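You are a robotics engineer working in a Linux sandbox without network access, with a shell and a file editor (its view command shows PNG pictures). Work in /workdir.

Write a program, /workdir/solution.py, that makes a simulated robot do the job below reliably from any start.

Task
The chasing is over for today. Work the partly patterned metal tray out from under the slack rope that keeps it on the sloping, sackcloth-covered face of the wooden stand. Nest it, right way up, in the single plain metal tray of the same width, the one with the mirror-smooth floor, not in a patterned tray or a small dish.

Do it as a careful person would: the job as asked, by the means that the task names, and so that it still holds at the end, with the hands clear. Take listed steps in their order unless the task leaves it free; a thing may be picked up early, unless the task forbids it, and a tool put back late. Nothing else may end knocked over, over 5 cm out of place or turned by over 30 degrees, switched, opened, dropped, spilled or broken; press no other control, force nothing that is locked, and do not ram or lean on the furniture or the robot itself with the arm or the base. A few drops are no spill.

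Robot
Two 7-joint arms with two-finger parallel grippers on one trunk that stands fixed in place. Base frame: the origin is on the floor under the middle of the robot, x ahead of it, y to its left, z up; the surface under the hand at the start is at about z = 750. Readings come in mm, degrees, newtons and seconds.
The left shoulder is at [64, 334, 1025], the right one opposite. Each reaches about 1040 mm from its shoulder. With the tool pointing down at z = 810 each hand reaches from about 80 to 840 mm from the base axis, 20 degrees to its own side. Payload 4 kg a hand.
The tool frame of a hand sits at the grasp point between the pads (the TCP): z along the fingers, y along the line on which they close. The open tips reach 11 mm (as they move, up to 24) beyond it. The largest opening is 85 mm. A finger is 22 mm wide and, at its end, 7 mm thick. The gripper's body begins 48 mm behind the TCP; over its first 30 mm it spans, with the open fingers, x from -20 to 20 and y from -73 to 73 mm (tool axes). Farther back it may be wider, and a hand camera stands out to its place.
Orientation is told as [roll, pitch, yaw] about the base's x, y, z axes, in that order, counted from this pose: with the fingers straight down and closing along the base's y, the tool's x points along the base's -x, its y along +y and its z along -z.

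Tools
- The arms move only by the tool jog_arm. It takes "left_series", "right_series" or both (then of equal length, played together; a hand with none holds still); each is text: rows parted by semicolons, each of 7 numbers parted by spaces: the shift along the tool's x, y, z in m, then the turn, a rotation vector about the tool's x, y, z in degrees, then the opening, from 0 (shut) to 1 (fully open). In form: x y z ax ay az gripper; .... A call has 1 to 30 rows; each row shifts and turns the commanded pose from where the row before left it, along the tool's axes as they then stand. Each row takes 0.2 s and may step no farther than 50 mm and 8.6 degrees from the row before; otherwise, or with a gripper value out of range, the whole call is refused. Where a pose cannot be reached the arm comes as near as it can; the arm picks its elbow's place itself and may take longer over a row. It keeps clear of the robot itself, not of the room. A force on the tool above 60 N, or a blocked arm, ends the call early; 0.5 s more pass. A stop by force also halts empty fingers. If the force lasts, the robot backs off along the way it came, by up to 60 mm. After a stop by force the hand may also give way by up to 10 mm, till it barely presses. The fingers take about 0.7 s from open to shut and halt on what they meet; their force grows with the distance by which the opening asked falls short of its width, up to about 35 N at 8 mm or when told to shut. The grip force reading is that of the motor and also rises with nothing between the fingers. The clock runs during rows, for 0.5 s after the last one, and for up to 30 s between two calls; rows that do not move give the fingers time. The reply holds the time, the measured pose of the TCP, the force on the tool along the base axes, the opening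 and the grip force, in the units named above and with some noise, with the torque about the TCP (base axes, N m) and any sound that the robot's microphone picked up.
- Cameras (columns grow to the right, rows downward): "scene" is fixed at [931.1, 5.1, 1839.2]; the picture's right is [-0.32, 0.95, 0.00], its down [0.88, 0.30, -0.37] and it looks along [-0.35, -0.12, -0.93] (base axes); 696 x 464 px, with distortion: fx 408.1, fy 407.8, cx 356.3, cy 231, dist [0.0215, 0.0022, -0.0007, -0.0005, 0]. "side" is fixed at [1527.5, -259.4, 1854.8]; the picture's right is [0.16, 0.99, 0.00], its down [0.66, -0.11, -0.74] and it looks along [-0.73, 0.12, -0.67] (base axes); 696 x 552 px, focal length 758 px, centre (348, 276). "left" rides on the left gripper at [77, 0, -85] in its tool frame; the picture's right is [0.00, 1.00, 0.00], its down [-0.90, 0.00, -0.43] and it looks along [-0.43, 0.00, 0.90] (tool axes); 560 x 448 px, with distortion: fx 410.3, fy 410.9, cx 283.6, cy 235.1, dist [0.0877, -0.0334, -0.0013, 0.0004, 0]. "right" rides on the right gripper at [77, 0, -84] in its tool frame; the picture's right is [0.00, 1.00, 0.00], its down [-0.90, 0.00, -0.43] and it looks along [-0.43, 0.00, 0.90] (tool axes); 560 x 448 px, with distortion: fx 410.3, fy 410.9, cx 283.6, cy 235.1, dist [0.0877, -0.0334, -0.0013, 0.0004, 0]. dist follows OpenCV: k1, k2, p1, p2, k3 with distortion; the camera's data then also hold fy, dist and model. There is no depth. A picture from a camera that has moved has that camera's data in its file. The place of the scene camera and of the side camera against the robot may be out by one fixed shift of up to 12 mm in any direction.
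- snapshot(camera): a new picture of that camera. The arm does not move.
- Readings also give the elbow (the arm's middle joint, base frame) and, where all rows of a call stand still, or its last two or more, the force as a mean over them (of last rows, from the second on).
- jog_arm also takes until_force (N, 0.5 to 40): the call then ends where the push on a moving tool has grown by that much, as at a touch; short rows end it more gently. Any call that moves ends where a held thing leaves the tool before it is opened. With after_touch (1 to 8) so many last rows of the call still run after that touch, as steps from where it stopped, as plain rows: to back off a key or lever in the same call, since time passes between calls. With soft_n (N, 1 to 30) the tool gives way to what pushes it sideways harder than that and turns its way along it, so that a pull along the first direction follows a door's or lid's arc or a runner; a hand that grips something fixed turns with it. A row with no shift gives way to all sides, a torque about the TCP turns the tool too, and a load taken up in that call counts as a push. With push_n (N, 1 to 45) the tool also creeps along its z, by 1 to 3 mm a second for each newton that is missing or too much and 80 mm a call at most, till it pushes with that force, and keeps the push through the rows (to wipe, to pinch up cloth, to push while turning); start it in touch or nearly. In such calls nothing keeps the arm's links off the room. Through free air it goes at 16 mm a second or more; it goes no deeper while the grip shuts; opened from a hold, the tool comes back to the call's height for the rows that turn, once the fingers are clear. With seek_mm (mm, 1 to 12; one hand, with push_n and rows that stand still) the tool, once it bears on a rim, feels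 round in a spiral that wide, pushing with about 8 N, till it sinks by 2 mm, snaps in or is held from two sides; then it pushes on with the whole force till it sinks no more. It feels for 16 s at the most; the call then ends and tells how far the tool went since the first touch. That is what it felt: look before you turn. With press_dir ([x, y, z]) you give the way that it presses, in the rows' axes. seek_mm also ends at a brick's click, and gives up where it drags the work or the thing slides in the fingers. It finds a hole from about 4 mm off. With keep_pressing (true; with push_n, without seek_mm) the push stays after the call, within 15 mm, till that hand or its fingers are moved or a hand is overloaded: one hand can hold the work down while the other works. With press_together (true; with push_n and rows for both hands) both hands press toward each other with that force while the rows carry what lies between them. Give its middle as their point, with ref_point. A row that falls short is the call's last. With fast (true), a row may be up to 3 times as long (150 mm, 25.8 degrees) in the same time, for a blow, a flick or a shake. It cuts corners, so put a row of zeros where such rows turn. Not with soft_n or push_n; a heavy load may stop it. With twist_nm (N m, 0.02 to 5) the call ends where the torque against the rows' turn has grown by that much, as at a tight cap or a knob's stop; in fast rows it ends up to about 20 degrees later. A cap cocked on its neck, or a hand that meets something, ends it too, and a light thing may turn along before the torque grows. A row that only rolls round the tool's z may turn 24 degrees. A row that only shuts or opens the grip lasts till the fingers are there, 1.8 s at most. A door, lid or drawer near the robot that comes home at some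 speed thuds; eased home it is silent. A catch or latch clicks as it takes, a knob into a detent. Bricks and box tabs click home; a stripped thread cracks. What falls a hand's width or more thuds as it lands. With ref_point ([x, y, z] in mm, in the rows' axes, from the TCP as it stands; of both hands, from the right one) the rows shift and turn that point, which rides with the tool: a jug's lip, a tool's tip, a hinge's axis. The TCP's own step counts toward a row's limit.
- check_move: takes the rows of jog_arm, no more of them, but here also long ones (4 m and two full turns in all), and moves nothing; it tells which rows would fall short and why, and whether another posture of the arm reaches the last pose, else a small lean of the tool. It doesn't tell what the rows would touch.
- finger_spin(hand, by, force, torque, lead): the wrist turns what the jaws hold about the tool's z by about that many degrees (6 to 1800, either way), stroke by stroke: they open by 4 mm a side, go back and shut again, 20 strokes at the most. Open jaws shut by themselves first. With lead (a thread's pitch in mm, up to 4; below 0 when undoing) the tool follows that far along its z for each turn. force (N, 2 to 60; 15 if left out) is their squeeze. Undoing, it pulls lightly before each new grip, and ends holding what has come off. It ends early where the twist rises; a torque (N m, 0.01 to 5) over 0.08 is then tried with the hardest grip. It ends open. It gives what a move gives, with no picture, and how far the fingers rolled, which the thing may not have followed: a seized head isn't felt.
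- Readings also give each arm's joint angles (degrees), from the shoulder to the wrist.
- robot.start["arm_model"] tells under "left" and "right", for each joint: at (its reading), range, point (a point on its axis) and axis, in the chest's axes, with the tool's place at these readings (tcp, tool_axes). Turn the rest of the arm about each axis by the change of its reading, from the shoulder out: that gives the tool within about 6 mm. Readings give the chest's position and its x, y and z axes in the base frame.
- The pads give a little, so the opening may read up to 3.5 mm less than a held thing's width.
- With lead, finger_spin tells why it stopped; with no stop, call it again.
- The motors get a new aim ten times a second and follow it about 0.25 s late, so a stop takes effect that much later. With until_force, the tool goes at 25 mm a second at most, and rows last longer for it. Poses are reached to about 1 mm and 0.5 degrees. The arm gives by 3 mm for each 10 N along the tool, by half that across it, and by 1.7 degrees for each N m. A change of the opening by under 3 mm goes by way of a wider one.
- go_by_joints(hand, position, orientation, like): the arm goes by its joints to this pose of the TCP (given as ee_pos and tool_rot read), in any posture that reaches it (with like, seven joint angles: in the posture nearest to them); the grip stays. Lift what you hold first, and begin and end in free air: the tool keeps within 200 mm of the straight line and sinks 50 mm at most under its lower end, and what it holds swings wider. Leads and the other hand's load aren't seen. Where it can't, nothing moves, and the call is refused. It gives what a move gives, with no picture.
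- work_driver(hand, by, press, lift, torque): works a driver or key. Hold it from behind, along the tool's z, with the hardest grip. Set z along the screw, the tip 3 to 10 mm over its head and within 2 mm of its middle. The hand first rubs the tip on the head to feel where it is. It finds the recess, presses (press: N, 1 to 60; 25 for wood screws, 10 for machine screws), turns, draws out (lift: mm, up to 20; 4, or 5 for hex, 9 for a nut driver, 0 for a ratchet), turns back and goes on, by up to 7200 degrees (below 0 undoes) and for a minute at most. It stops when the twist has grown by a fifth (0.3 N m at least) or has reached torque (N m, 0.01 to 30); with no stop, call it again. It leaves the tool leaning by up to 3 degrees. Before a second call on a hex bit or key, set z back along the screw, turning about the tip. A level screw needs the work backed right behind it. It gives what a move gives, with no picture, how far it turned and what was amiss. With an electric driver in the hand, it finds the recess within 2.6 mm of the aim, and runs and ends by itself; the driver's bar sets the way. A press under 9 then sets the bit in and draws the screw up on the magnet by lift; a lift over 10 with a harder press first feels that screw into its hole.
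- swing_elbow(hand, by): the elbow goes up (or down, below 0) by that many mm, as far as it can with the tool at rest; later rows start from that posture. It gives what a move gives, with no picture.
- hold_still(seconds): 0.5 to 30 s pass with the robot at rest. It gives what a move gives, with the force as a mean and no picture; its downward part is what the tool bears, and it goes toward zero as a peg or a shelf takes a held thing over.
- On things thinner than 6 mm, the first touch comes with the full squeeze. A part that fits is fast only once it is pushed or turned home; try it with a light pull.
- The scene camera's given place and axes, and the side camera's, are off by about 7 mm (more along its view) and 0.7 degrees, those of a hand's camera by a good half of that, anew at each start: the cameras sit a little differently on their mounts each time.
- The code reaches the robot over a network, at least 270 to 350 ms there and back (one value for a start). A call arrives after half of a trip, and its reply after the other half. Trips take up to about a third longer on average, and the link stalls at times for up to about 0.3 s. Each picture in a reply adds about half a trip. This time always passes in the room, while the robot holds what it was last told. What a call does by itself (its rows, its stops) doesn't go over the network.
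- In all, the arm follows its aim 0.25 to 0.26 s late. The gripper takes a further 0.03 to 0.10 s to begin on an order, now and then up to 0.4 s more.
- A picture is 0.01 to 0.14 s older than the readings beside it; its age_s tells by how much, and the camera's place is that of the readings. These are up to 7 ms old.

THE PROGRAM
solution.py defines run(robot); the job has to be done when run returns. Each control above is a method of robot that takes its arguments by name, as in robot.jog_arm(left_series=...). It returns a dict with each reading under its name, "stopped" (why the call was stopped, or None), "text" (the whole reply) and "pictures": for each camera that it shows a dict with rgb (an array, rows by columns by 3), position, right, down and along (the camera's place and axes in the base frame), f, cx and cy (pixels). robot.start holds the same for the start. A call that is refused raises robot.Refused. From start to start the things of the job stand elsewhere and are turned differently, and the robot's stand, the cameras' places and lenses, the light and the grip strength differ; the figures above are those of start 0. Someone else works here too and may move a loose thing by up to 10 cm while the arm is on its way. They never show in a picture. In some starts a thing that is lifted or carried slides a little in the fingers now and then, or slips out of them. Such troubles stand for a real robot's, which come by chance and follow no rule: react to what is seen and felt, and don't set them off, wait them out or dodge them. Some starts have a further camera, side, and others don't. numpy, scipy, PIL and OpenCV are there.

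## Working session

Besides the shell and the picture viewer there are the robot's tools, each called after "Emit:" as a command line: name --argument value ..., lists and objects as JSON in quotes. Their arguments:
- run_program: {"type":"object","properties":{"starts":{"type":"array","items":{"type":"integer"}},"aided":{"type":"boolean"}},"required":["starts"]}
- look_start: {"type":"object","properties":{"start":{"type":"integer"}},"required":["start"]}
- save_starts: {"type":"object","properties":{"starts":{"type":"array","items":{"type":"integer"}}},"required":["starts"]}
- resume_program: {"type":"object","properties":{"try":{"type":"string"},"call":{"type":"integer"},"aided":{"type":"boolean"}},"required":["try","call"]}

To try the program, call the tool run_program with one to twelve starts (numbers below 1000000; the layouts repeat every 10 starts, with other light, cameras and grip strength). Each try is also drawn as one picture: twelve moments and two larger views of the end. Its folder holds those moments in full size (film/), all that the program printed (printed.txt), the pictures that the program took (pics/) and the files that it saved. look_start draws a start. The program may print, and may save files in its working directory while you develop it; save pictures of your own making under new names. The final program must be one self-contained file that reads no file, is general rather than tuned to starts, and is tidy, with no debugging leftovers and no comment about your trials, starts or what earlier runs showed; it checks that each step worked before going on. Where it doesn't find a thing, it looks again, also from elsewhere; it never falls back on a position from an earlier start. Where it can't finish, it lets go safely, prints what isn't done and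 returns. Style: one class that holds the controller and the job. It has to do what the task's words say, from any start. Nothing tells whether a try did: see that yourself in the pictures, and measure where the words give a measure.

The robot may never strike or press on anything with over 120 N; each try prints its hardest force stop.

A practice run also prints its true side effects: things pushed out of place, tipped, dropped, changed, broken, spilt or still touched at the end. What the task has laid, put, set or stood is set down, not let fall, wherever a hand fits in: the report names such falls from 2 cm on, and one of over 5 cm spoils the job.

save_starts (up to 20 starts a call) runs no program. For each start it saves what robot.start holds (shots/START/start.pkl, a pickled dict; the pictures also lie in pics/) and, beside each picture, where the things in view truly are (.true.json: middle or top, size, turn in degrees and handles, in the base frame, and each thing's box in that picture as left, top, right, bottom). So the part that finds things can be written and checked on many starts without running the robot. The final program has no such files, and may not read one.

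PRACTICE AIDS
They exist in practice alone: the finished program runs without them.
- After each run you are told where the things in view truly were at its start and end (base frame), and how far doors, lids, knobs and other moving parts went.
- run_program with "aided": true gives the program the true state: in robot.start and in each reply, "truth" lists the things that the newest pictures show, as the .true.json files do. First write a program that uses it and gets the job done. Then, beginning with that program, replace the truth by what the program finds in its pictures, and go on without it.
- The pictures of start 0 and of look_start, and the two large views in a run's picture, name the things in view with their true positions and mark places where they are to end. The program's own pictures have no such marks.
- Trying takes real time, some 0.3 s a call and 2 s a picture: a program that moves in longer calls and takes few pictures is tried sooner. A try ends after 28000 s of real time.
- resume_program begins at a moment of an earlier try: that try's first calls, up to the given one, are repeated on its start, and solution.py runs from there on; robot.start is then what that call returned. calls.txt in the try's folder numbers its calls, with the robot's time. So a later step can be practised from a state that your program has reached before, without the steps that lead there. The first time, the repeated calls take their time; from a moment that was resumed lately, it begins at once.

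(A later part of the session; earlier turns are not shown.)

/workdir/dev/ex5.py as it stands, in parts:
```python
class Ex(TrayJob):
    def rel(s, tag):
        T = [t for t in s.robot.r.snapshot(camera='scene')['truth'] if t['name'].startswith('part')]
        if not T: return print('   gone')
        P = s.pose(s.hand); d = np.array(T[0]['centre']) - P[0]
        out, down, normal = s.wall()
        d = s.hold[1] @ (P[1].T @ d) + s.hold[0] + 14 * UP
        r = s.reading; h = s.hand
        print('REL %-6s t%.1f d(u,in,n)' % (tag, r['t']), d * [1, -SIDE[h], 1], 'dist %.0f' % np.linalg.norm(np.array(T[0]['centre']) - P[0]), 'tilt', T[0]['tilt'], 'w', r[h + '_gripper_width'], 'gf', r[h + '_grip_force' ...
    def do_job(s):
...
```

```bash
cd /workdir/runs; for d in 008*; do echo $d; grep -E "^REL|gone|Error" $d/trace.txt | sed 's/REL //; s/d(u,in,n)//'; done
```

```text
008_start10
shut   t32.9  [0.8 1.  0.6] dist 135 tilt 29 w 3.5 gf 31.1 Fz 0.2 M 0.24 
tilt   t36.4  [ 1.   1.  -0.2] dist 135 tilt 20 w 3.5 gf 30.9 Fz -4.0 M 0.45 
slide  t41.0  [ 1.1  1.  -1.1] dist 135 tilt 18 w 4.0 gf 31.5 Fz -4.2 M 0.52 
30     t44.1  [ 0.7  1.5 -1. ] dist 135 tilt 15 w 4.0 gf 31.3 Fz -4.2 M 0.55 
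70     t48.1  [ 1.6  1.5 -1.2] dist 135 tilt 11 w 4.0 gf 31.3 Fz -4.1 M 0.52 
B      t52.5  [ 0.6  1.1 -1.1] dist 135 tilt 31 w 3.5 gf 31.6 Fz -4.0 M 0.44 
C      t56.5  [ 0.8  1.8 -0.2] dist 136 tilt 50 w 3.5 gf 31.0 Fz -4.3 M 0.32 
D      t61.0  [ 0.9  1.9 -0.3] dist 136 tilt 61 w 3.5 gf 31.7 Fz -4.5 M 0.23 
E      t65.4  [ 1.1  1.6 -1. ] dist 135 tilt 61 w 3.5 gf 31.7 Fz -4.1 M 0.24 
D      t69.6  [ 0.7  1.2 -0.2] dist 135 tilt 61 w 3.5 gf 32.0 Fz -4.0 M 0.20 
E      t74.0  [1.  1.4 0.3] dist 135 tilt 61 w 3.5 gf 31.9 Fz -4.4 M 0.23 
D      t78.2  [ 0.7  1.2 -0.9] dist 135 tilt 61 w 3.5 gf 31.1 Fz -4.1 M 0.24 
E      t82.6  [ 0.3  1.7 -0.5] dist 135 tilt 61 w 3.5 gf 31.1 Fz -4.0 M 0.24 
008_start16
shut   t33.1  [1.7 1.  1.1] dist 135 tilt 29 w 4.1 gf 25.0 Fz 0.1 M 0.29 
tilt   t36.6  [ 1.5 -0.4 -0.2] dist 133 tilt 20 w 4.1 gf 24.5 Fz -4.2 M 0.56 
slide  t41.0  [ 6.   3.8 -2.6] dist 138 tilt 18 w 4.1 gf 24.2 Fz -3.2 M 0.46 
30     t44.0  [ 6.8  4.1 -5.4] dist 139 tilt 15 w 4.1 gf 24.9 Fz -4.1 M 0.51 
70     t47.9  [ 6.6  4.2 -6.7] dist 139 tilt 12 w 4.6 gf 24.7 Fz -4.3 M 0.56 
B      t52.1  [ 6.9  7.2 -7. ] dist 142 tilt 32 w 4.0 gf 24.3 Fz -4.1 M 0.44 
C      t56.8  [ 5.3 10.7 -7.8] dist 145 tilt 51 w 3.6 gf 24.6 Fz -4.0 M 0.28 
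D      t61.5  [ 4.  11.  -7.8] dist 146 tilt 60 w 3.6 gf 24.6 Fz -3.8 M 0.22 
E      t65.6  [ 4.6 11.4 -7.9] dist 146 tilt 61 w 3.6 gf 24.7 Fz -4.0 M 0.22 
D      t69.7  [  5.1  13.3 -10.4] dist 148 tilt 61 w 3.6 gf 24.1 Fz -4.0 M 0.24 
E      t73.8  [  3.9  13.7 -10. ] dist 149 tilt 60 w 3.6 gf 24.2 Fz -4.2 M 0.19 
D      t78.0  [  3.7  19.5 -17. ] dist 155 tilt 62 w 3.2 gf 23.7 Fz -4.2 M 0.22 
E      t82.1  [  3.2  19.1 -18.2] dist 155 tilt 62 w 3.2 gf 24.1 Fz -4.1 M 0.18 
008_start2
shut   t32.3  [1.7 1.  1.1] dist 135 tilt 30 w 3.5 gf 24.6 Fz -0.0 M 0.06 
tilt   t35.7  [ 2.1  1.  -0. ] dist 135 tilt 20 w 3.5 gf 25.0 Fz -3.7 M 0.49 
slide  t40.0  [ 1.3  0.6 -1.9] dist 135 tilt 19 w 4.3 gf 24.7 Fz -3.6 M 0.53 
30     t43.0  [ 1.6  0.8 -2.4] dist 135 tilt 16 w 4.3 gf 24.9 Fz -4.2 M 0.55 
70     t46.5  [ 2.3  2.8 -5.9] dist 137 tilt 12 w 4.4 gf 25.2 Fz -4.0 M 0.52 
B      t50.5  [ 0.4  8.3 -7.4] dist 143 tilt 31 w 4.2 gf 24.8 Fz -4.1 M 0.42 
C      t54.4  [  1.6  14.2 -11.2] dist 149 tilt 51 w 3.4 gf 24.4 Fz -3.8 M 0.30 
D      t58.3  [  0.8  13.8 -10.4] dist 149 tilt 61 w 3.4 gf 24.4 Fz -3.8 M 0.19 
E      t62.3  [  0.8  13.9 -10.9] dist 149 tilt 61 w 3.4 gf 24.4 Fz -3.8 M 0.21 
D      t66.4  [  0.5  18.8 -15.9] dist 155 tilt 61 w 2.9 gf 24.1 Fz -3.9 M 0.14 
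E      t70.5  [  1.2  19.1 -26.8] dist 157 tilt 65 w 2.9 gf 24.8 Fz -4.3 M 0.14 
D      t74.6  [  2.7  18.8 -27.5] dist 157 tilt 65 w 2.9 gf 24.1 Fz -3.8 M 0.11 
E      t78.7  [  2.1  18.2 -46.3] dist 162 tilt 72 w 2.9 gf 23.3 Fz -4.2 M 0.06 
008_start3
TypeError: 'NoneType' object is not subscriptable
008_start4
shut   t38.6  [1.5 3.1 1.5] dist 135 tilt 29 w 3.5 gf 27.5 Fz 0.1 M 0.33 
tilt   t42.0  [1.2 2.6 0.4] dist 135 tilt 19 w 3.5 gf 27.7 Fz -3.5 M 0.48 
slide  t46.5  [1.4 2.4 0.7] dist 135 tilt 18 w 3.5 gf 27.5 Fz -3.6 M 0.55 
30     t49.4  [ 1.   2.5 -0.1] dist 135 tilt 14 w 3.5 gf 27.4 Fz -4.1 M 0.56 
70     t53.0  [0.6 2.8 0.5] dist 135 tilt 9 w 3.5 gf 27.9 Fz -4.0 M 0.52 
B      t57.9  [ 0.7  4.6 -1.8] dist 137 tilt 30 w 3.5 gf 26.8 Fz -4.1 M 0.45 
C      t61.9  [ 1.2  5.3 -1.2] dist 138 tilt 51 w 3.5 gf 27.3 Fz -3.8 M 0.31 
D      t66.9  [-0.   7.5 -2.7] dist 140 tilt 60 w 3.5 gf 27.1 Fz -4.2 M 0.18 
E      t71.0  [ 0.2  9.  -4.4] dist 142 tilt 61 w 3.5 gf 27.4 Fz -4.0 M 0.17 
D      t75.1  [ 0.7  8.9 -4.2] dist 142 tilt 60 w 3.5 gf 27.4 Fz -4.2 M 0.19 
E      t79.3  [-0.5 13.9 -8.8] dist 147 tilt 61 w 3.5 gf 26.9 Fz -4.1 M 0.20 
D      t83.5  [ 0.1 13.8 -8. ] dist 147 tilt 60 w 3.5 gf 27.4 Fz -3.9 M 0.21 
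E      t87.7  [-0.1 14.3 -8.3] dist 147 tilt 60 w 3.5 gf 26.7 Fz -3.6 M 0.19 
008_start7
shut   t34.9  [1.7 1.  1.1] dist 135 tilt 30 w 3.6 gf 30.7 Fz 0.0 M 0.14 
tilt   t38.4  [1.3 1.4 0.2] dist 136 tilt 20 w 3.6 gf 30.3 Fz -4.4 M 0.56 
slide  t42.9  [0.7 1.1 0.3] dist 135 tilt 19 w 3.6 gf 30.5 Fz -4.2 M 0.54 
30     t46.0  [1.8 1.1 0.1] dist 135 tilt 15 w 3.6 gf 31.4 Fz -4.0 M 0.50 
70     t49.9  [ 1.   1.4 -0.6] dist 136 tilt 11 w 3.6 gf 31.2 Fz -4.0 M 0.54 
B      t54.1  [1.1 0.9 0.2] dist 135 tilt 31 w 3.6 gf 30.2 Fz -3.8 M 0.44 
C      t58.4  [ 0.3  5.1 -3.6] dist 140 tilt 51 w 3.6 gf 29.9 Fz -3.9 M 0.30 
D      t62.5  [ 0.1  5.1 -4.1] dist 140 tilt 61 w 3.6 gf 30.0 Fz -4.0 M 0.26 
E      t67.0  [-0.1  5.6 -3.7] dist 140 tilt 61 w 3.6 gf 30.7 Fz -4.0 M 0.21 
D      t71.2  [-0.3  5.9 -3.8] dist 140 tilt 61 w 3.6 gf 29.7 Fz -4.0 M 0.22 
E      t75.8  [ 0.3  5.9 -3. ] dist 140 tilt 61 w 3.6 gf 30.4 Fz -4.3 M 0.22 
D      t80.2  [ 0.6  5.6 -2.9] dist 140 tilt 61 w 3.6 gf 30.5 Fz -4.2 M 0.21 
E      t84.7  [ 0.3 13.1 -8.8] dist 148 tilt 61 w 3.6 gf 29.8 Fz -4.1 M 0.22 
008_start8
TypeError: 'NoneType' object is not subscriptable
008_start9
shut   t31.5  [1.7 1.  1.1] dist 136 tilt 30 w 3.4 gf 17.6 Fz -0.1 M 0.19 
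tilt   t34.8  [ 1.6  0.8 -1.5] dist 136 tilt 21 w 3.9 gf 17.8 Fz -3.1 M 0.48 
slide  t39.0  [ 1.9  1.4 -4.7] dist 137 tilt 20 w 4.4 gf 18.2 Fz -2.9 M 0.39 
30     t41.8  [  0.4   1.4 -10.9] dist 138 tilt 18 w 5.2 gf 19.4 Fz -4.1 M 0.52 
70     t45.5  [ -0.3   0.7 -12.8] dist 137 tilt 16 w 5.7 gf 19.9 Fz -4.1 M 0.53 
B      t49.5  [  1.    0.7 -10.7] dist 137 tilt 35 w 4.9 gf 19.5 Fz -4.1 M 0.40 
C      t53.3  [ 1.9  1.5 -2.9] dist 137 tilt 52 w 4.0 gf 18.4 Fz -4.2 M 0.28 
D      t57.1  [ 1.5  1.5 -0.7] dist 137 tilt 61 w 3.4 gf 17.6 Fz -4.2 M 0.21 
E      t61.2  [ 2.7  1.4 -0.1] dist 137 tilt 61 w 3.4 gf 17.8 Fz -4.2 M 0.20 
D      t65.2  [ 1.7  2.1 -0.2] dist 137 tilt 61 w 3.4 gf 17.9 Fz -4.0 M 0.22 
E      t69.2  [ 1.6  1.8 -0.1] dist 137 tilt 61 w 3.4 gf 17.8 Fz -3.8 M 0.23 
D      t73.3  [1.6 2.3 0. ] dist 138 tilt 61 w 3.4 gf 17.5 Fz -4.2 M 0.23 
E      t77.4  [ 2.3  2.1 -0.6] dist 137 tilt 61 w 3.4 gf 17.6 Fz -4.2 M 0.23 
```

```bash
cd /workdir/dev; ls -la; cat mk.sh; cat p0_head.py p1_geo.py p2_vis.py
```

```text
total 192
drwxr-xr-x 2 agent agent  4096 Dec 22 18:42 .
drwxr-xr-x 9 agent agent  4096 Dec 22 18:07 ..
-rw-r--r-- 1 agent agent  1886 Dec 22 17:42 ba.py
-rw-r--r-- 1 agent agent  3336 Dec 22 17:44 base.py
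-rw-r--r-- 1 agent agent  3549 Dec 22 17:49 cal1.py
-rw-r--r-- 1 agent agent  2746 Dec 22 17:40 common.py
-rw-r--r-- 1 agent agent  2178 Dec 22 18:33 dbg.py
-rw-r--r-- 1 agent agent   972 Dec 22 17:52 dv.py
-rw-r--r-- 1 agent agent   804 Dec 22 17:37 ex1.py
-rw-r--r-- 1 agent agent  1151 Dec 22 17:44 ex2.py
-rw-r--r-- 1 agent agent  3479 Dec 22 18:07 ex3.py
-rw-r--r-- 1 agent agent  3092 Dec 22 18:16 ex4.py
-rw-r--r-- 1 agent agent  1845 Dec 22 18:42 ex5.py
-rw-r--r-- 1 agent agent  1645 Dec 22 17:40 g1.py
-rw-r--r-- 1 agent agent  2260 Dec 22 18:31 g2.py
-rw-r--r-- 1 agent agent  2901 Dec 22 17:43 g3.py
-rw-r--r-- 1 agent agent   895 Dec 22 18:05 g4.py
-rw-r--r-- 1 agent agent 35153 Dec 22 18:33 job.py
-rw-r--r-- 1 agent agent  1751 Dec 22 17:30 kin.py
-rw-r--r-- 1 agent agent   176 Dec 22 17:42 m0.npy
-rwxr-xr-x 1 agent agent    54 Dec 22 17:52 mk.sh
-rw-r--r-- 1 agent agent  2066 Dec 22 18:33 p0_head.py
-rw-r--r-- 1 agent agent  1248 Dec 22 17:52 p1_geo.py
-rw-r--r-- 1 agent agent 14796 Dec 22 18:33 p2_vis.py
-rw-r--r-- 1 agent agent  5250 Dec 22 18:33 p3_move.py
-rw-r--r-- 1 agent agent 11793 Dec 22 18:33 p4_job.py
-rw-r--r-- 1 agent agent     0 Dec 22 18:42 run_tail.txt
-rw-r--r-- 1 agent agent   473 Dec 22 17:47 sheet.py
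-rw-r--r-- 1 agent agent   455 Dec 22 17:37 t1.py
-rw-r--r-- 1 agent agent   970 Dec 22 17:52 v1.py
-rw-r--r-- 1 agent agent   702 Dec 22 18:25 v2.py
-rw-r--r-- 1 agent agent   680 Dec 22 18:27 v3.py
-rw-r--r-- 1 agent agent  1501 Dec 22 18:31 v4.py
-rw-r--r-- 1 agent agent   414 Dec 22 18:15 z1.py
-rw-r--r-- 1 agent agent   400 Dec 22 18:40 z2.py
#!/bin/bash
cd /workdir/dev; cat p[0-9]_*.py > job.py
"""Works the part-chased tray out from under its rope and nests it in the plain tray.

Lengths are in mm and angles in degrees. A tray's pose is a frame (place, axes) at the middle
of its rim, with z out of its hollow. A tool pose is a frame of the same kind.
"""
import cv2
import numpy as np
from scipy.optimize import least_squares
from scipy.spatial.transform import Rotation, Slerp

RIM, FLOOR, DEPTH, WALL = 145.0, 114.0, 28.0, 42.0      # tray: radii, depth, slope of the wall
BITE = 30.0                                             # how far a finger reaches down the wall
TABLE = 750.0
AHEAD, LEFT, UP = np.eye(3)
TOOL_DOWN = np.diag([-1.0, 1.0, -1.0])
SIDE = {"left": 1, "right": -1}
SHOULDER = {hand: np.array([62.0, 330.0 * side, 1025.0]) for hand, side in SIDE.items()}
ELBOW_UP = [0, 10, 0, 80, 0, 50, 0]                     # joint angles of a working posture
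REACH = 718.0                                           # most from the shoulder to the wrist
WRIST = 309.5                                           # from the wrist's middle to the TCP
CAMERA = (np.array([77.0, 0.0, -85.0]),                 # a hand's camera in its tool frame
          Rotation.from_euler("zy", [90, -25.5], degrees=True).as_matrix())


class TrayJob:
    def __init__(self, robot):
        self.robot = robot
        self.reading = robot.start
        self.cameras = [name for name in ("scene", "side", *SIDE) if name in robot.start["pictures"]]
        self.mount = {hand: np.zeros(6) for hand in SIDE}       # each camera's error on its mount
        self.open_views = {hand: [] for hand in SIDE}
        self.grip = {hand: 1.0 for hand in SIDE}
        self.hand = self.watcher = None                         # one hand works, the other looks on
        self.stand = self.plain = None                          # the tray's first pose; the plain tray's
        self.hold = None                                        # the tool's pose in the held tray's frame
        self.trail = []                                         # the held tray's poses since it was taken

    # ------------------------------------------------------------------ geometry

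    @staticmethod
    def unit(v):
        v = np.asarray(v, float)
        return v / np.linalg.norm(v, axis=-1, keepdims=True)

    @staticmethod
    def turn(vector):
        """Rotation matrix of a rotation vector in degrees."""
        return Rotation.from_rotvec(np.radians(vector)).as_matrix()

    @staticmethod
    def angle(a, b):
        """Angle between two unit vectors."""
        return np.degrees(np.arccos(np.clip(a @ b, -1, 1)))

    def axes(self, normal, ahead=(1.0, 0.0, 0.0)):
        """Axes with z along the normal and x as near to `ahead` as that allows."""
        z = self.unit(normal)
        x = self.unit(ahead - z * (z @ ahead))
        return np.column_stack([x, np.cross(z, x), z])

    @staticmethod
    def circle(tray, radius=RIM, sunk=0.0, count=144):
        """Points and tangents of a circle on the tray, `sunk` below its rim."""
        place, axes = tray
        a = np.linspace(0, 2 * np.pi, count, endpoint=False)
        out = np.column_stack([np.cos(a), np.sin(a)]) @ axes[:, :2].T
        along = np.column_stack([-np.sin(a), np.cos(a)]) @ axes[:, :2].T
        return place + radius * out - sunk * axes[:, 2], along

    # ------------------------------------------------------------------ cameras

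    def make_view(self, picture, hand=None):
        """A picture made ready for measuring; a hand's picture also keeps the tool's pose."""
        lens = np.array([[picture["f"], 0, picture["cx"]],
                         [0, picture.get("fy", picture["f"]), picture["cy"]], [0, 0, 1.0]])
        dist = picture.get("dist")
        axes = np.column_stack([picture["right"], picture["down"], picture["along"]])
        image = np.sqrt(np.asarray(picture["rgb"], np.float32) / 255)
        view = {"lens": lens, "dist": np.zeros(5) if dist is None else np.array(dist, float),
                "place": np.array(picture["position"], float),
                "axes": Rotation.from_matrix(axes).as_matrix(),
                "image": cv2.GaussianBlur(image, (0, 0), 0.7), "hand": hand}
        if hand:
            view["tool"] = self.pose(hand)
            view["opening"] = self.reading[hand + "_gripper_width"]
            view["given"] = view["place"], view["axes"]
        return view

    def remount(self, view, error):
        """The view with its camera shifted and turned off the given mount (tool axes)."""
        place, axes = view["given"]
        tool = view["tool"][1]
        return dict(view, place=place + tool @ error[:3], axes=self.turn(tool @ error[3:]) @ axes)

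    @staticmethod
    def project(view, points):
        local = (points - view["place"]) @ view["axes"]
        depth = np.maximum(local[..., 2], 1.0)
        x, y = np.clip(local[..., 0] / depth, -1.3, 1.3), np.clip(local[..., 1] / depth, -1.3, 1.3)
        k1, k2, p1, p2, k3 = view["dist"]
        r2 = x * x + y * y
        gain = 1 + r2 * (k1 + r2 * (k2 + r2 * k3))
        bent = np.stack([x * gain + 2 * p1 * x * y + p2 * (r2 + 2 * x * x),
                         y * gain + p1 * (r2 + 2 * y * y) + 2 * p2 * x * y], axis=-1)
        return bent * np.diag(view["lens"])[:2] + view["lens"][:2, 2]

    @staticmethod
    def rays(view, pixels):
        flat = cv2.undistortPoints(np.asarray(pixels, float).reshape(-1, 1, 2), view["lens"], view["dist"])
        return np.column_stack([flat[:, 0], np.ones(len(flat))]) @ view["axes"].T

    @staticmethod
    def sample(image, pixels):
        pixels = pixels.astype(np.float32)
        return cv2.remap(image, pixels[..., 0], pixels[..., 1], cv2.INTER_LINEAR,
                         borderMode=cv2.BORDER_REPLICATE)

    def in_sight(self, view, points):
        """Which points lie inside the picture and not behind the camera's own fingers."""
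        pixels = self.project(view, points)
        size = view["image"].shape[1::-1]
        seen = np.all((pixels > 3) & (pixels < np.subtract(size, 4)), axis=1)
        if view["hand"]:
            place, axes = view["tool"]
            eye = (view["place"] - place) @ axes
            way = (points - view["place"]) @ axes
            half = view["opening"] / 2
            tip = 24 - 13 * (half / 42.5) ** 2
            for x in (-11, 0, 11):
                _, y, z = (eye + way * ((x - eye[0]) / np.minimum(way[:, :1], -1e-6))).T
                outer = half + 17 + 2.5 * np.maximum(tip - 38 - z, 0)
                seen &= ~((z < tip + 1) & (abs(y) > half - 3) & (abs(y) < outer))
        return seen

    def find_edges(self, view, points, tangents, spread):
        """For each model point the likeliest edge across its curve: pixel, normal, offset, contrast."""
        pixels = self.project(view, points)
        along = self.unit(self.project(view, points + 0.5 * tangents) - pixels + 1e-9)
        across = np.column_stack([along[:, 1], -along[:, 0]])
        steps = np.arange(-3 * spread - 1, 3 * spread + 1.1, 0.5)
        line = pixels[:, None] + steps[None, :, None] * across[:, None]
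        profile = sum(self.sample(view["image"], line + k * along[:, None]) for k in (-1.5, 0, 1.5)) / 3
        slope = 2 * np.linalg.norm(np.gradient(profile, axis=1), axis=2)
        before, at, after = slope[:, :-2], slope[:, 1:-1], slope[:, 2:]
        peaks = np.where((at >= before) & (at > after), at, 0)
        best = np.argmax(np.sqrt(peaks) * np.exp(-steps[1:-1] ** 2 / (2 * spread ** 2)), axis=1)
        pick = np.arange(len(best)), best
        fine = 0.25 * (after[pick] - before[pick]) / np.maximum(2 * at[pick] - before[pick] - after[pick], 1e-9)
        offset = steps[1:-1][best] + np.clip(fine, -0.25, 0.25)
        return pixels + across * offset[:, None], across, offset, peaks[pick]

    def pad_outline(self, view):
        """Edges of the open finger pads: points, tangents, and which of them run lengthwise."""
        half = view["opening"] / 2
        lines = []
        for s in (-1, 1):
            lines += [((11, s * (half + 1.5), -24), (11, s * (half + 1.5), 5), 12),
                      ((11, s * (half + 6.7), -24), (11, s * (half + 6.7), 5), 12),
                      ((-11, s * half, -14), (-11, s * half, 4), 8),
                      ((11, s * (half + 2.2), -26), (11, s * (half + 6), -26), 6),
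                      ((11, s * (half + 0.7), 8.1), (11, s * (half + 6), 8.1), 6)]
        points = np.vstack([np.linspace(a, b, n) for a, b, n in lines])
        tangents = np.vstack([np.tile(self.unit(np.subtract(b, a)), (n, 1)) for a, b, n in lines])
        place, axes = view["tool"]
        return place + points @ axes.T, tangents @ axes.T, tangents[:, 2] > 0.5

    def calibrate(self, views):
        """Measures how a hand's camera sits on its mount, from the open pads in its pictures."""
        outlines = [self.pad_outline(view) for view in views]
        lengthwise = outlines[0][2]

        def best_shift(shifts, used):
            total = 0
            for view, (points, tangents, _) in zip(views, outlines):
                view = self.remount(view, np.zeros(6))
                across = self.find_edges(view, points[used], tangents[used], 1)[1]
                pixels = self.project(view, points[used] - (shifts @ view["tool"][1].T)[:, None])
                step = self.sample(view["image"], pixels + across) - self.sample(view["image"], pixels - across)
                total = total + np.sqrt(np.minimum(np.linalg.norm(step, axis=2), 0.15)).mean(axis=1)
            return shifts[np.argmax(total)]

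        shift = best_shift(np.mgrid[-13:13.1:0.4, -10:10.1:0.25, 0:1].reshape(3, -1).T, lengthwise)
        shift = best_shift(shift + np.outer(np.arange(-18, 18.1, 0.25), UP), ~lengthwise)
        shift = best_shift(shift + np.mgrid[-2:2.1:0.4, -1:1.1:0.25, -3:3.1:0.5].reshape(3, -1).T,
                           np.ones_like(lengthwise))
        error = np.r_[shift, 0, 0, 0]
        for spread in (2, 1.5, 1):
            found = [self.find_edges(self.remount(view, error), points, tangents, spread)
                     for view, (points, tangents, _) in zip(views, outlines)]

            def misfit(e):
                parts = [np.minimum(contrast / 0.03, 1)
                         * np.sum((self.project(self.remount(view, e), outline[0]) - edge) * across, axis=1)
                         for view, outline, (edge, across, _, contrast) in zip(views, outlines, found)]
                return np.r_[np.concatenate(parts), e[:3] / 10, e[3:] * 2]

            error = least_squares(misfit, error, loss="soft_l1", f_scale=0.4).x
        self.mount[views[0]["hand"]] = error

    # ------------------------------------------------------------------ finding trays

    def tilts(self, around, most, step):
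        """Normals on a grid round the given one."""
        axes = self.axes(around)
        span = np.arange(-(most // step), most // step + 1) * step
        return [axes @ self.turn([a, b, 0])[:, 2] for a in span for b in span if np.hypot(a, b) <= most]

    def edge_rays(self, view, box):
        """Rays to the long, smooth edges round a box, and the normals of the sheets they span."""
        dx, dy = (cv2.Sobel(view["image"], cv2.CV_32F, *order) for order in ((1, 0), (0, 1)))
        xx, xy, yy = ((a * b).sum(axis=2) for a, b in ((dx, dx), (dx, dy), (dy, dy)))
        channel = np.argmax(dx ** 2 + dy ** 2, axis=2)[..., None]
        dx, dy = ((1000 * np.take_along_axis(d, channel, 2)[..., 0]).astype(np.int16) for d in (dx, dy))
        xx, xy, yy = (cv2.GaussianBlur(m, (0, 0), 2.0) for m in (xx, xy, yy))
        straight = np.hypot(xx - yy, 2 * xy) > 0.65 * (xx + yy)
        rows, cols = np.nonzero((cv2.Canny(dx, dy, 70, 150, L2gradient=True) > 0) & straight)
        pixels = np.column_stack([cols, rows]).astype(float)
        outline = self.project(view, box)
        near = np.all((pixels >= outline.min(axis=0)) & (pixels <= outline.max(axis=0)), axis=1)
        if near.sum() < 50:
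            return None
        across = np.arctan2(2 * xy, xx - yy)[rows[near], cols[near]] / 2
        ray = self.rays(view, pixels[near])
        return ray, np.cross(ray, self.rays(view, pixels[near] + np.column_stack([-np.sin(across), np.cos(across)])))

    def vote_rims(self, view, normals, low, high, keep):
        """Circles of the tray's width that the picture's edges vote for, with the middle in a box."""
        def corners(margin):
            return np.array(np.meshgrid(*zip(low - margin, high + margin))).reshape(3, -1).T

        edges = self.edge_rays(view, corners(np.array([RIM, RIM, RIM / 2])))
        if edges is None:
            return []
        ray, sheet = edges
        cell = 4.0
        found = []
        for normal in normals:
            axes = self.axes(normal)
            box = (corners(0) - view["place"]) @ axes
            first, last = box.min(axis=0), box.max(axis=0)
            size = ((last - first)[:2] / cell).astype(int) + 1
            local = ray @ axes
            facing = local[:, 2] < -0.1
            spot = local[facing, :2] / -local[facing, 2:]
            inward = self.unit(sheet[facing] @ axes[:, :2] + 1e-15)
            spot = np.vstack([spot, spot]).T.astype(np.float32) / cell
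            inward = ((RIM * np.vstack([inward, -inward]) - first[:2]).T / cell + 1).astype(np.float32)
            height = max(-last[2], 40.0)
            while height < -first[2]:
                i, j = (np.clip(height * spot[k] + inward[k], 0, size[k] + 1).astype(int) for k in (0, 1))
                votes = np.bincount(i * (size[1] + 2) + j, minlength=(size + 2).prod()).reshape(size + 2)
                votes = cv2.GaussianBlur(votes[1:-1, 1:-1].astype(np.float32), (0, 0), 1.0)
                for _ in range(3):
                    _, most, _, (j, i) = cv2.minMaxLoc(votes)
                    offset = axes @ [first[0] + cell * (i + 0.5), first[1] + cell * (j + 0.5), -height]
                    place = view["place"] + offset
                    if most > 0 and np.all((place >= low) & (place <= high)):
                        found.append((most * np.linalg.norm(offset), place, axes))
                    votes[max(i - 10, 0):i + 11, max(j - 10, 0):j + 11] = 0
                height *= 1.025
        picked = []
        for _, place, axes in sorted(found, key=lambda item: -item[0]):
            way = self.unit(place - view["place"])
            same = [(p, a) for p, a in picked if np.linalg.norm(np.cross(p - place, way)) < 60]
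            if len(same) < 5 and all(np.linalg.norm(place - p) > 25 or self.angle(axes[:, 2], a[:, 2]) > 12
                                     for p, a in same):
                picked.append((place, axes))
                if len(picked) == keep:
                    break
        return picked

    def fit_rim(self, views, tray, spreads=(3, 2, 1.5, 1, 1), shift_sd=30.0, tilt_sd=10.0):
        """Moves a tray's pose till its rim lies on the edges of all the views."""
        def moved(change):
            return tray[0] + change[:3], tray[1] @ self.turn([change[3], change[4], 0])

        change = np.zeros(5)
        for spread in spreads:
            points, tangents = self.circle(moved(change))
            found = [(view, self.in_sight(view, points), *self.find_edges(view, points, tangents, spread))
                     for view in views]

            def misfit(c):
                rim = self.circle(moved(c))[0]
                parts = [seen * np.minimum(contrast / 0.06, 1) * np.sum((self.project(view, rim) - edge) * across, axis=1)
                         for view, seen, edge, across, _, contrast in found]
                return np.r_[np.concatenate(parts), c[:3] / shift_sd, c[3:] / tilt_sd]

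            change = least_squares(misfit, change, loss="cauchy", f_scale=spread / 2, max_nfev=12).x
        return moved(change)

    def support(self, view, tray, radius=RIM, sunk=0.0):
        """The share of a circle on the tray that shows as an edge, of what should be in sight."""
        points, tangents = self.circle(tray, radius, sunk)
        seen = self.in_sight(view, points)
        _, _, offset, contrast = self.find_edges(view, points, tangents, 1)
        return np.sum(seen * np.minimum(contrast / 0.06, 1) * np.exp(-offset ** 2 / 2)) / max(seen.sum(), 50)


    def roughness(self, view, tray):
        """How patterned the tray's floor looks, glare left out: near 0 for a smooth one."""
        grey = view["image"].mean(axis=2)
        grain = cv2.GaussianBlur(abs(grey - cv2.GaussianBlur(grey, (0, 0), 2.0)), (0, 0), 1.5)
        points = np.vstack([self.circle(tray, radius, DEPTH, int(radius))[0] for radius in range(30, 106, 8)])
        pixels = self.project(view, points[self.in_sight(view, points)])[None]
        if pixels.shape[1] < 150:
            return np.inf
        light = self.sample(grey, pixels)[0]
        grain = (self.sample(grain, pixels)[0] / (light + 0.05))[light < 0.93]
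        return 100 * np.percentile(grain, 35) if len(grain) > 60 else np.inf

    def spot_trays(self, view, normals, low, high, keep=10, tilt_sd=10.0):
        """The trays that one picture shows with their middle in a box: (support, pose), best first."""
        low, high = np.array(low, float), np.array(high, float)
        found = []
        for guess in self.vote_rims(view, normals, low, high, keep):
            tray = self.fit_rim([view], guess, tilt_sd=tilt_sd)
            # The circle may be the floor's edge of a tray that lies nearer.
            nearer = view["place"] + (tray[0] - view["place"]) * FLOOR / RIM + DEPTH * tray[1][:, 2]
            outer = self.fit_rim([view], (nearer, tray[1]), tilt_sd=tilt_sd)
            if self.support(view, outer) > max(self.support(view, tray) - 0.1, 0.6):
                tray = outer
            if np.all((tray[0] > low - 15) & (tray[0] < high + 15)):
                found.append((self.support(view, tray), tray))
        picked = []
        for support, tray in sorted(found, key=lambda item: -item[0]):
            if all(np.linalg.norm(tray[0] - other[0]) > 40 for _, other in picked):
                picked.append((support, tray))
        return picked
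```

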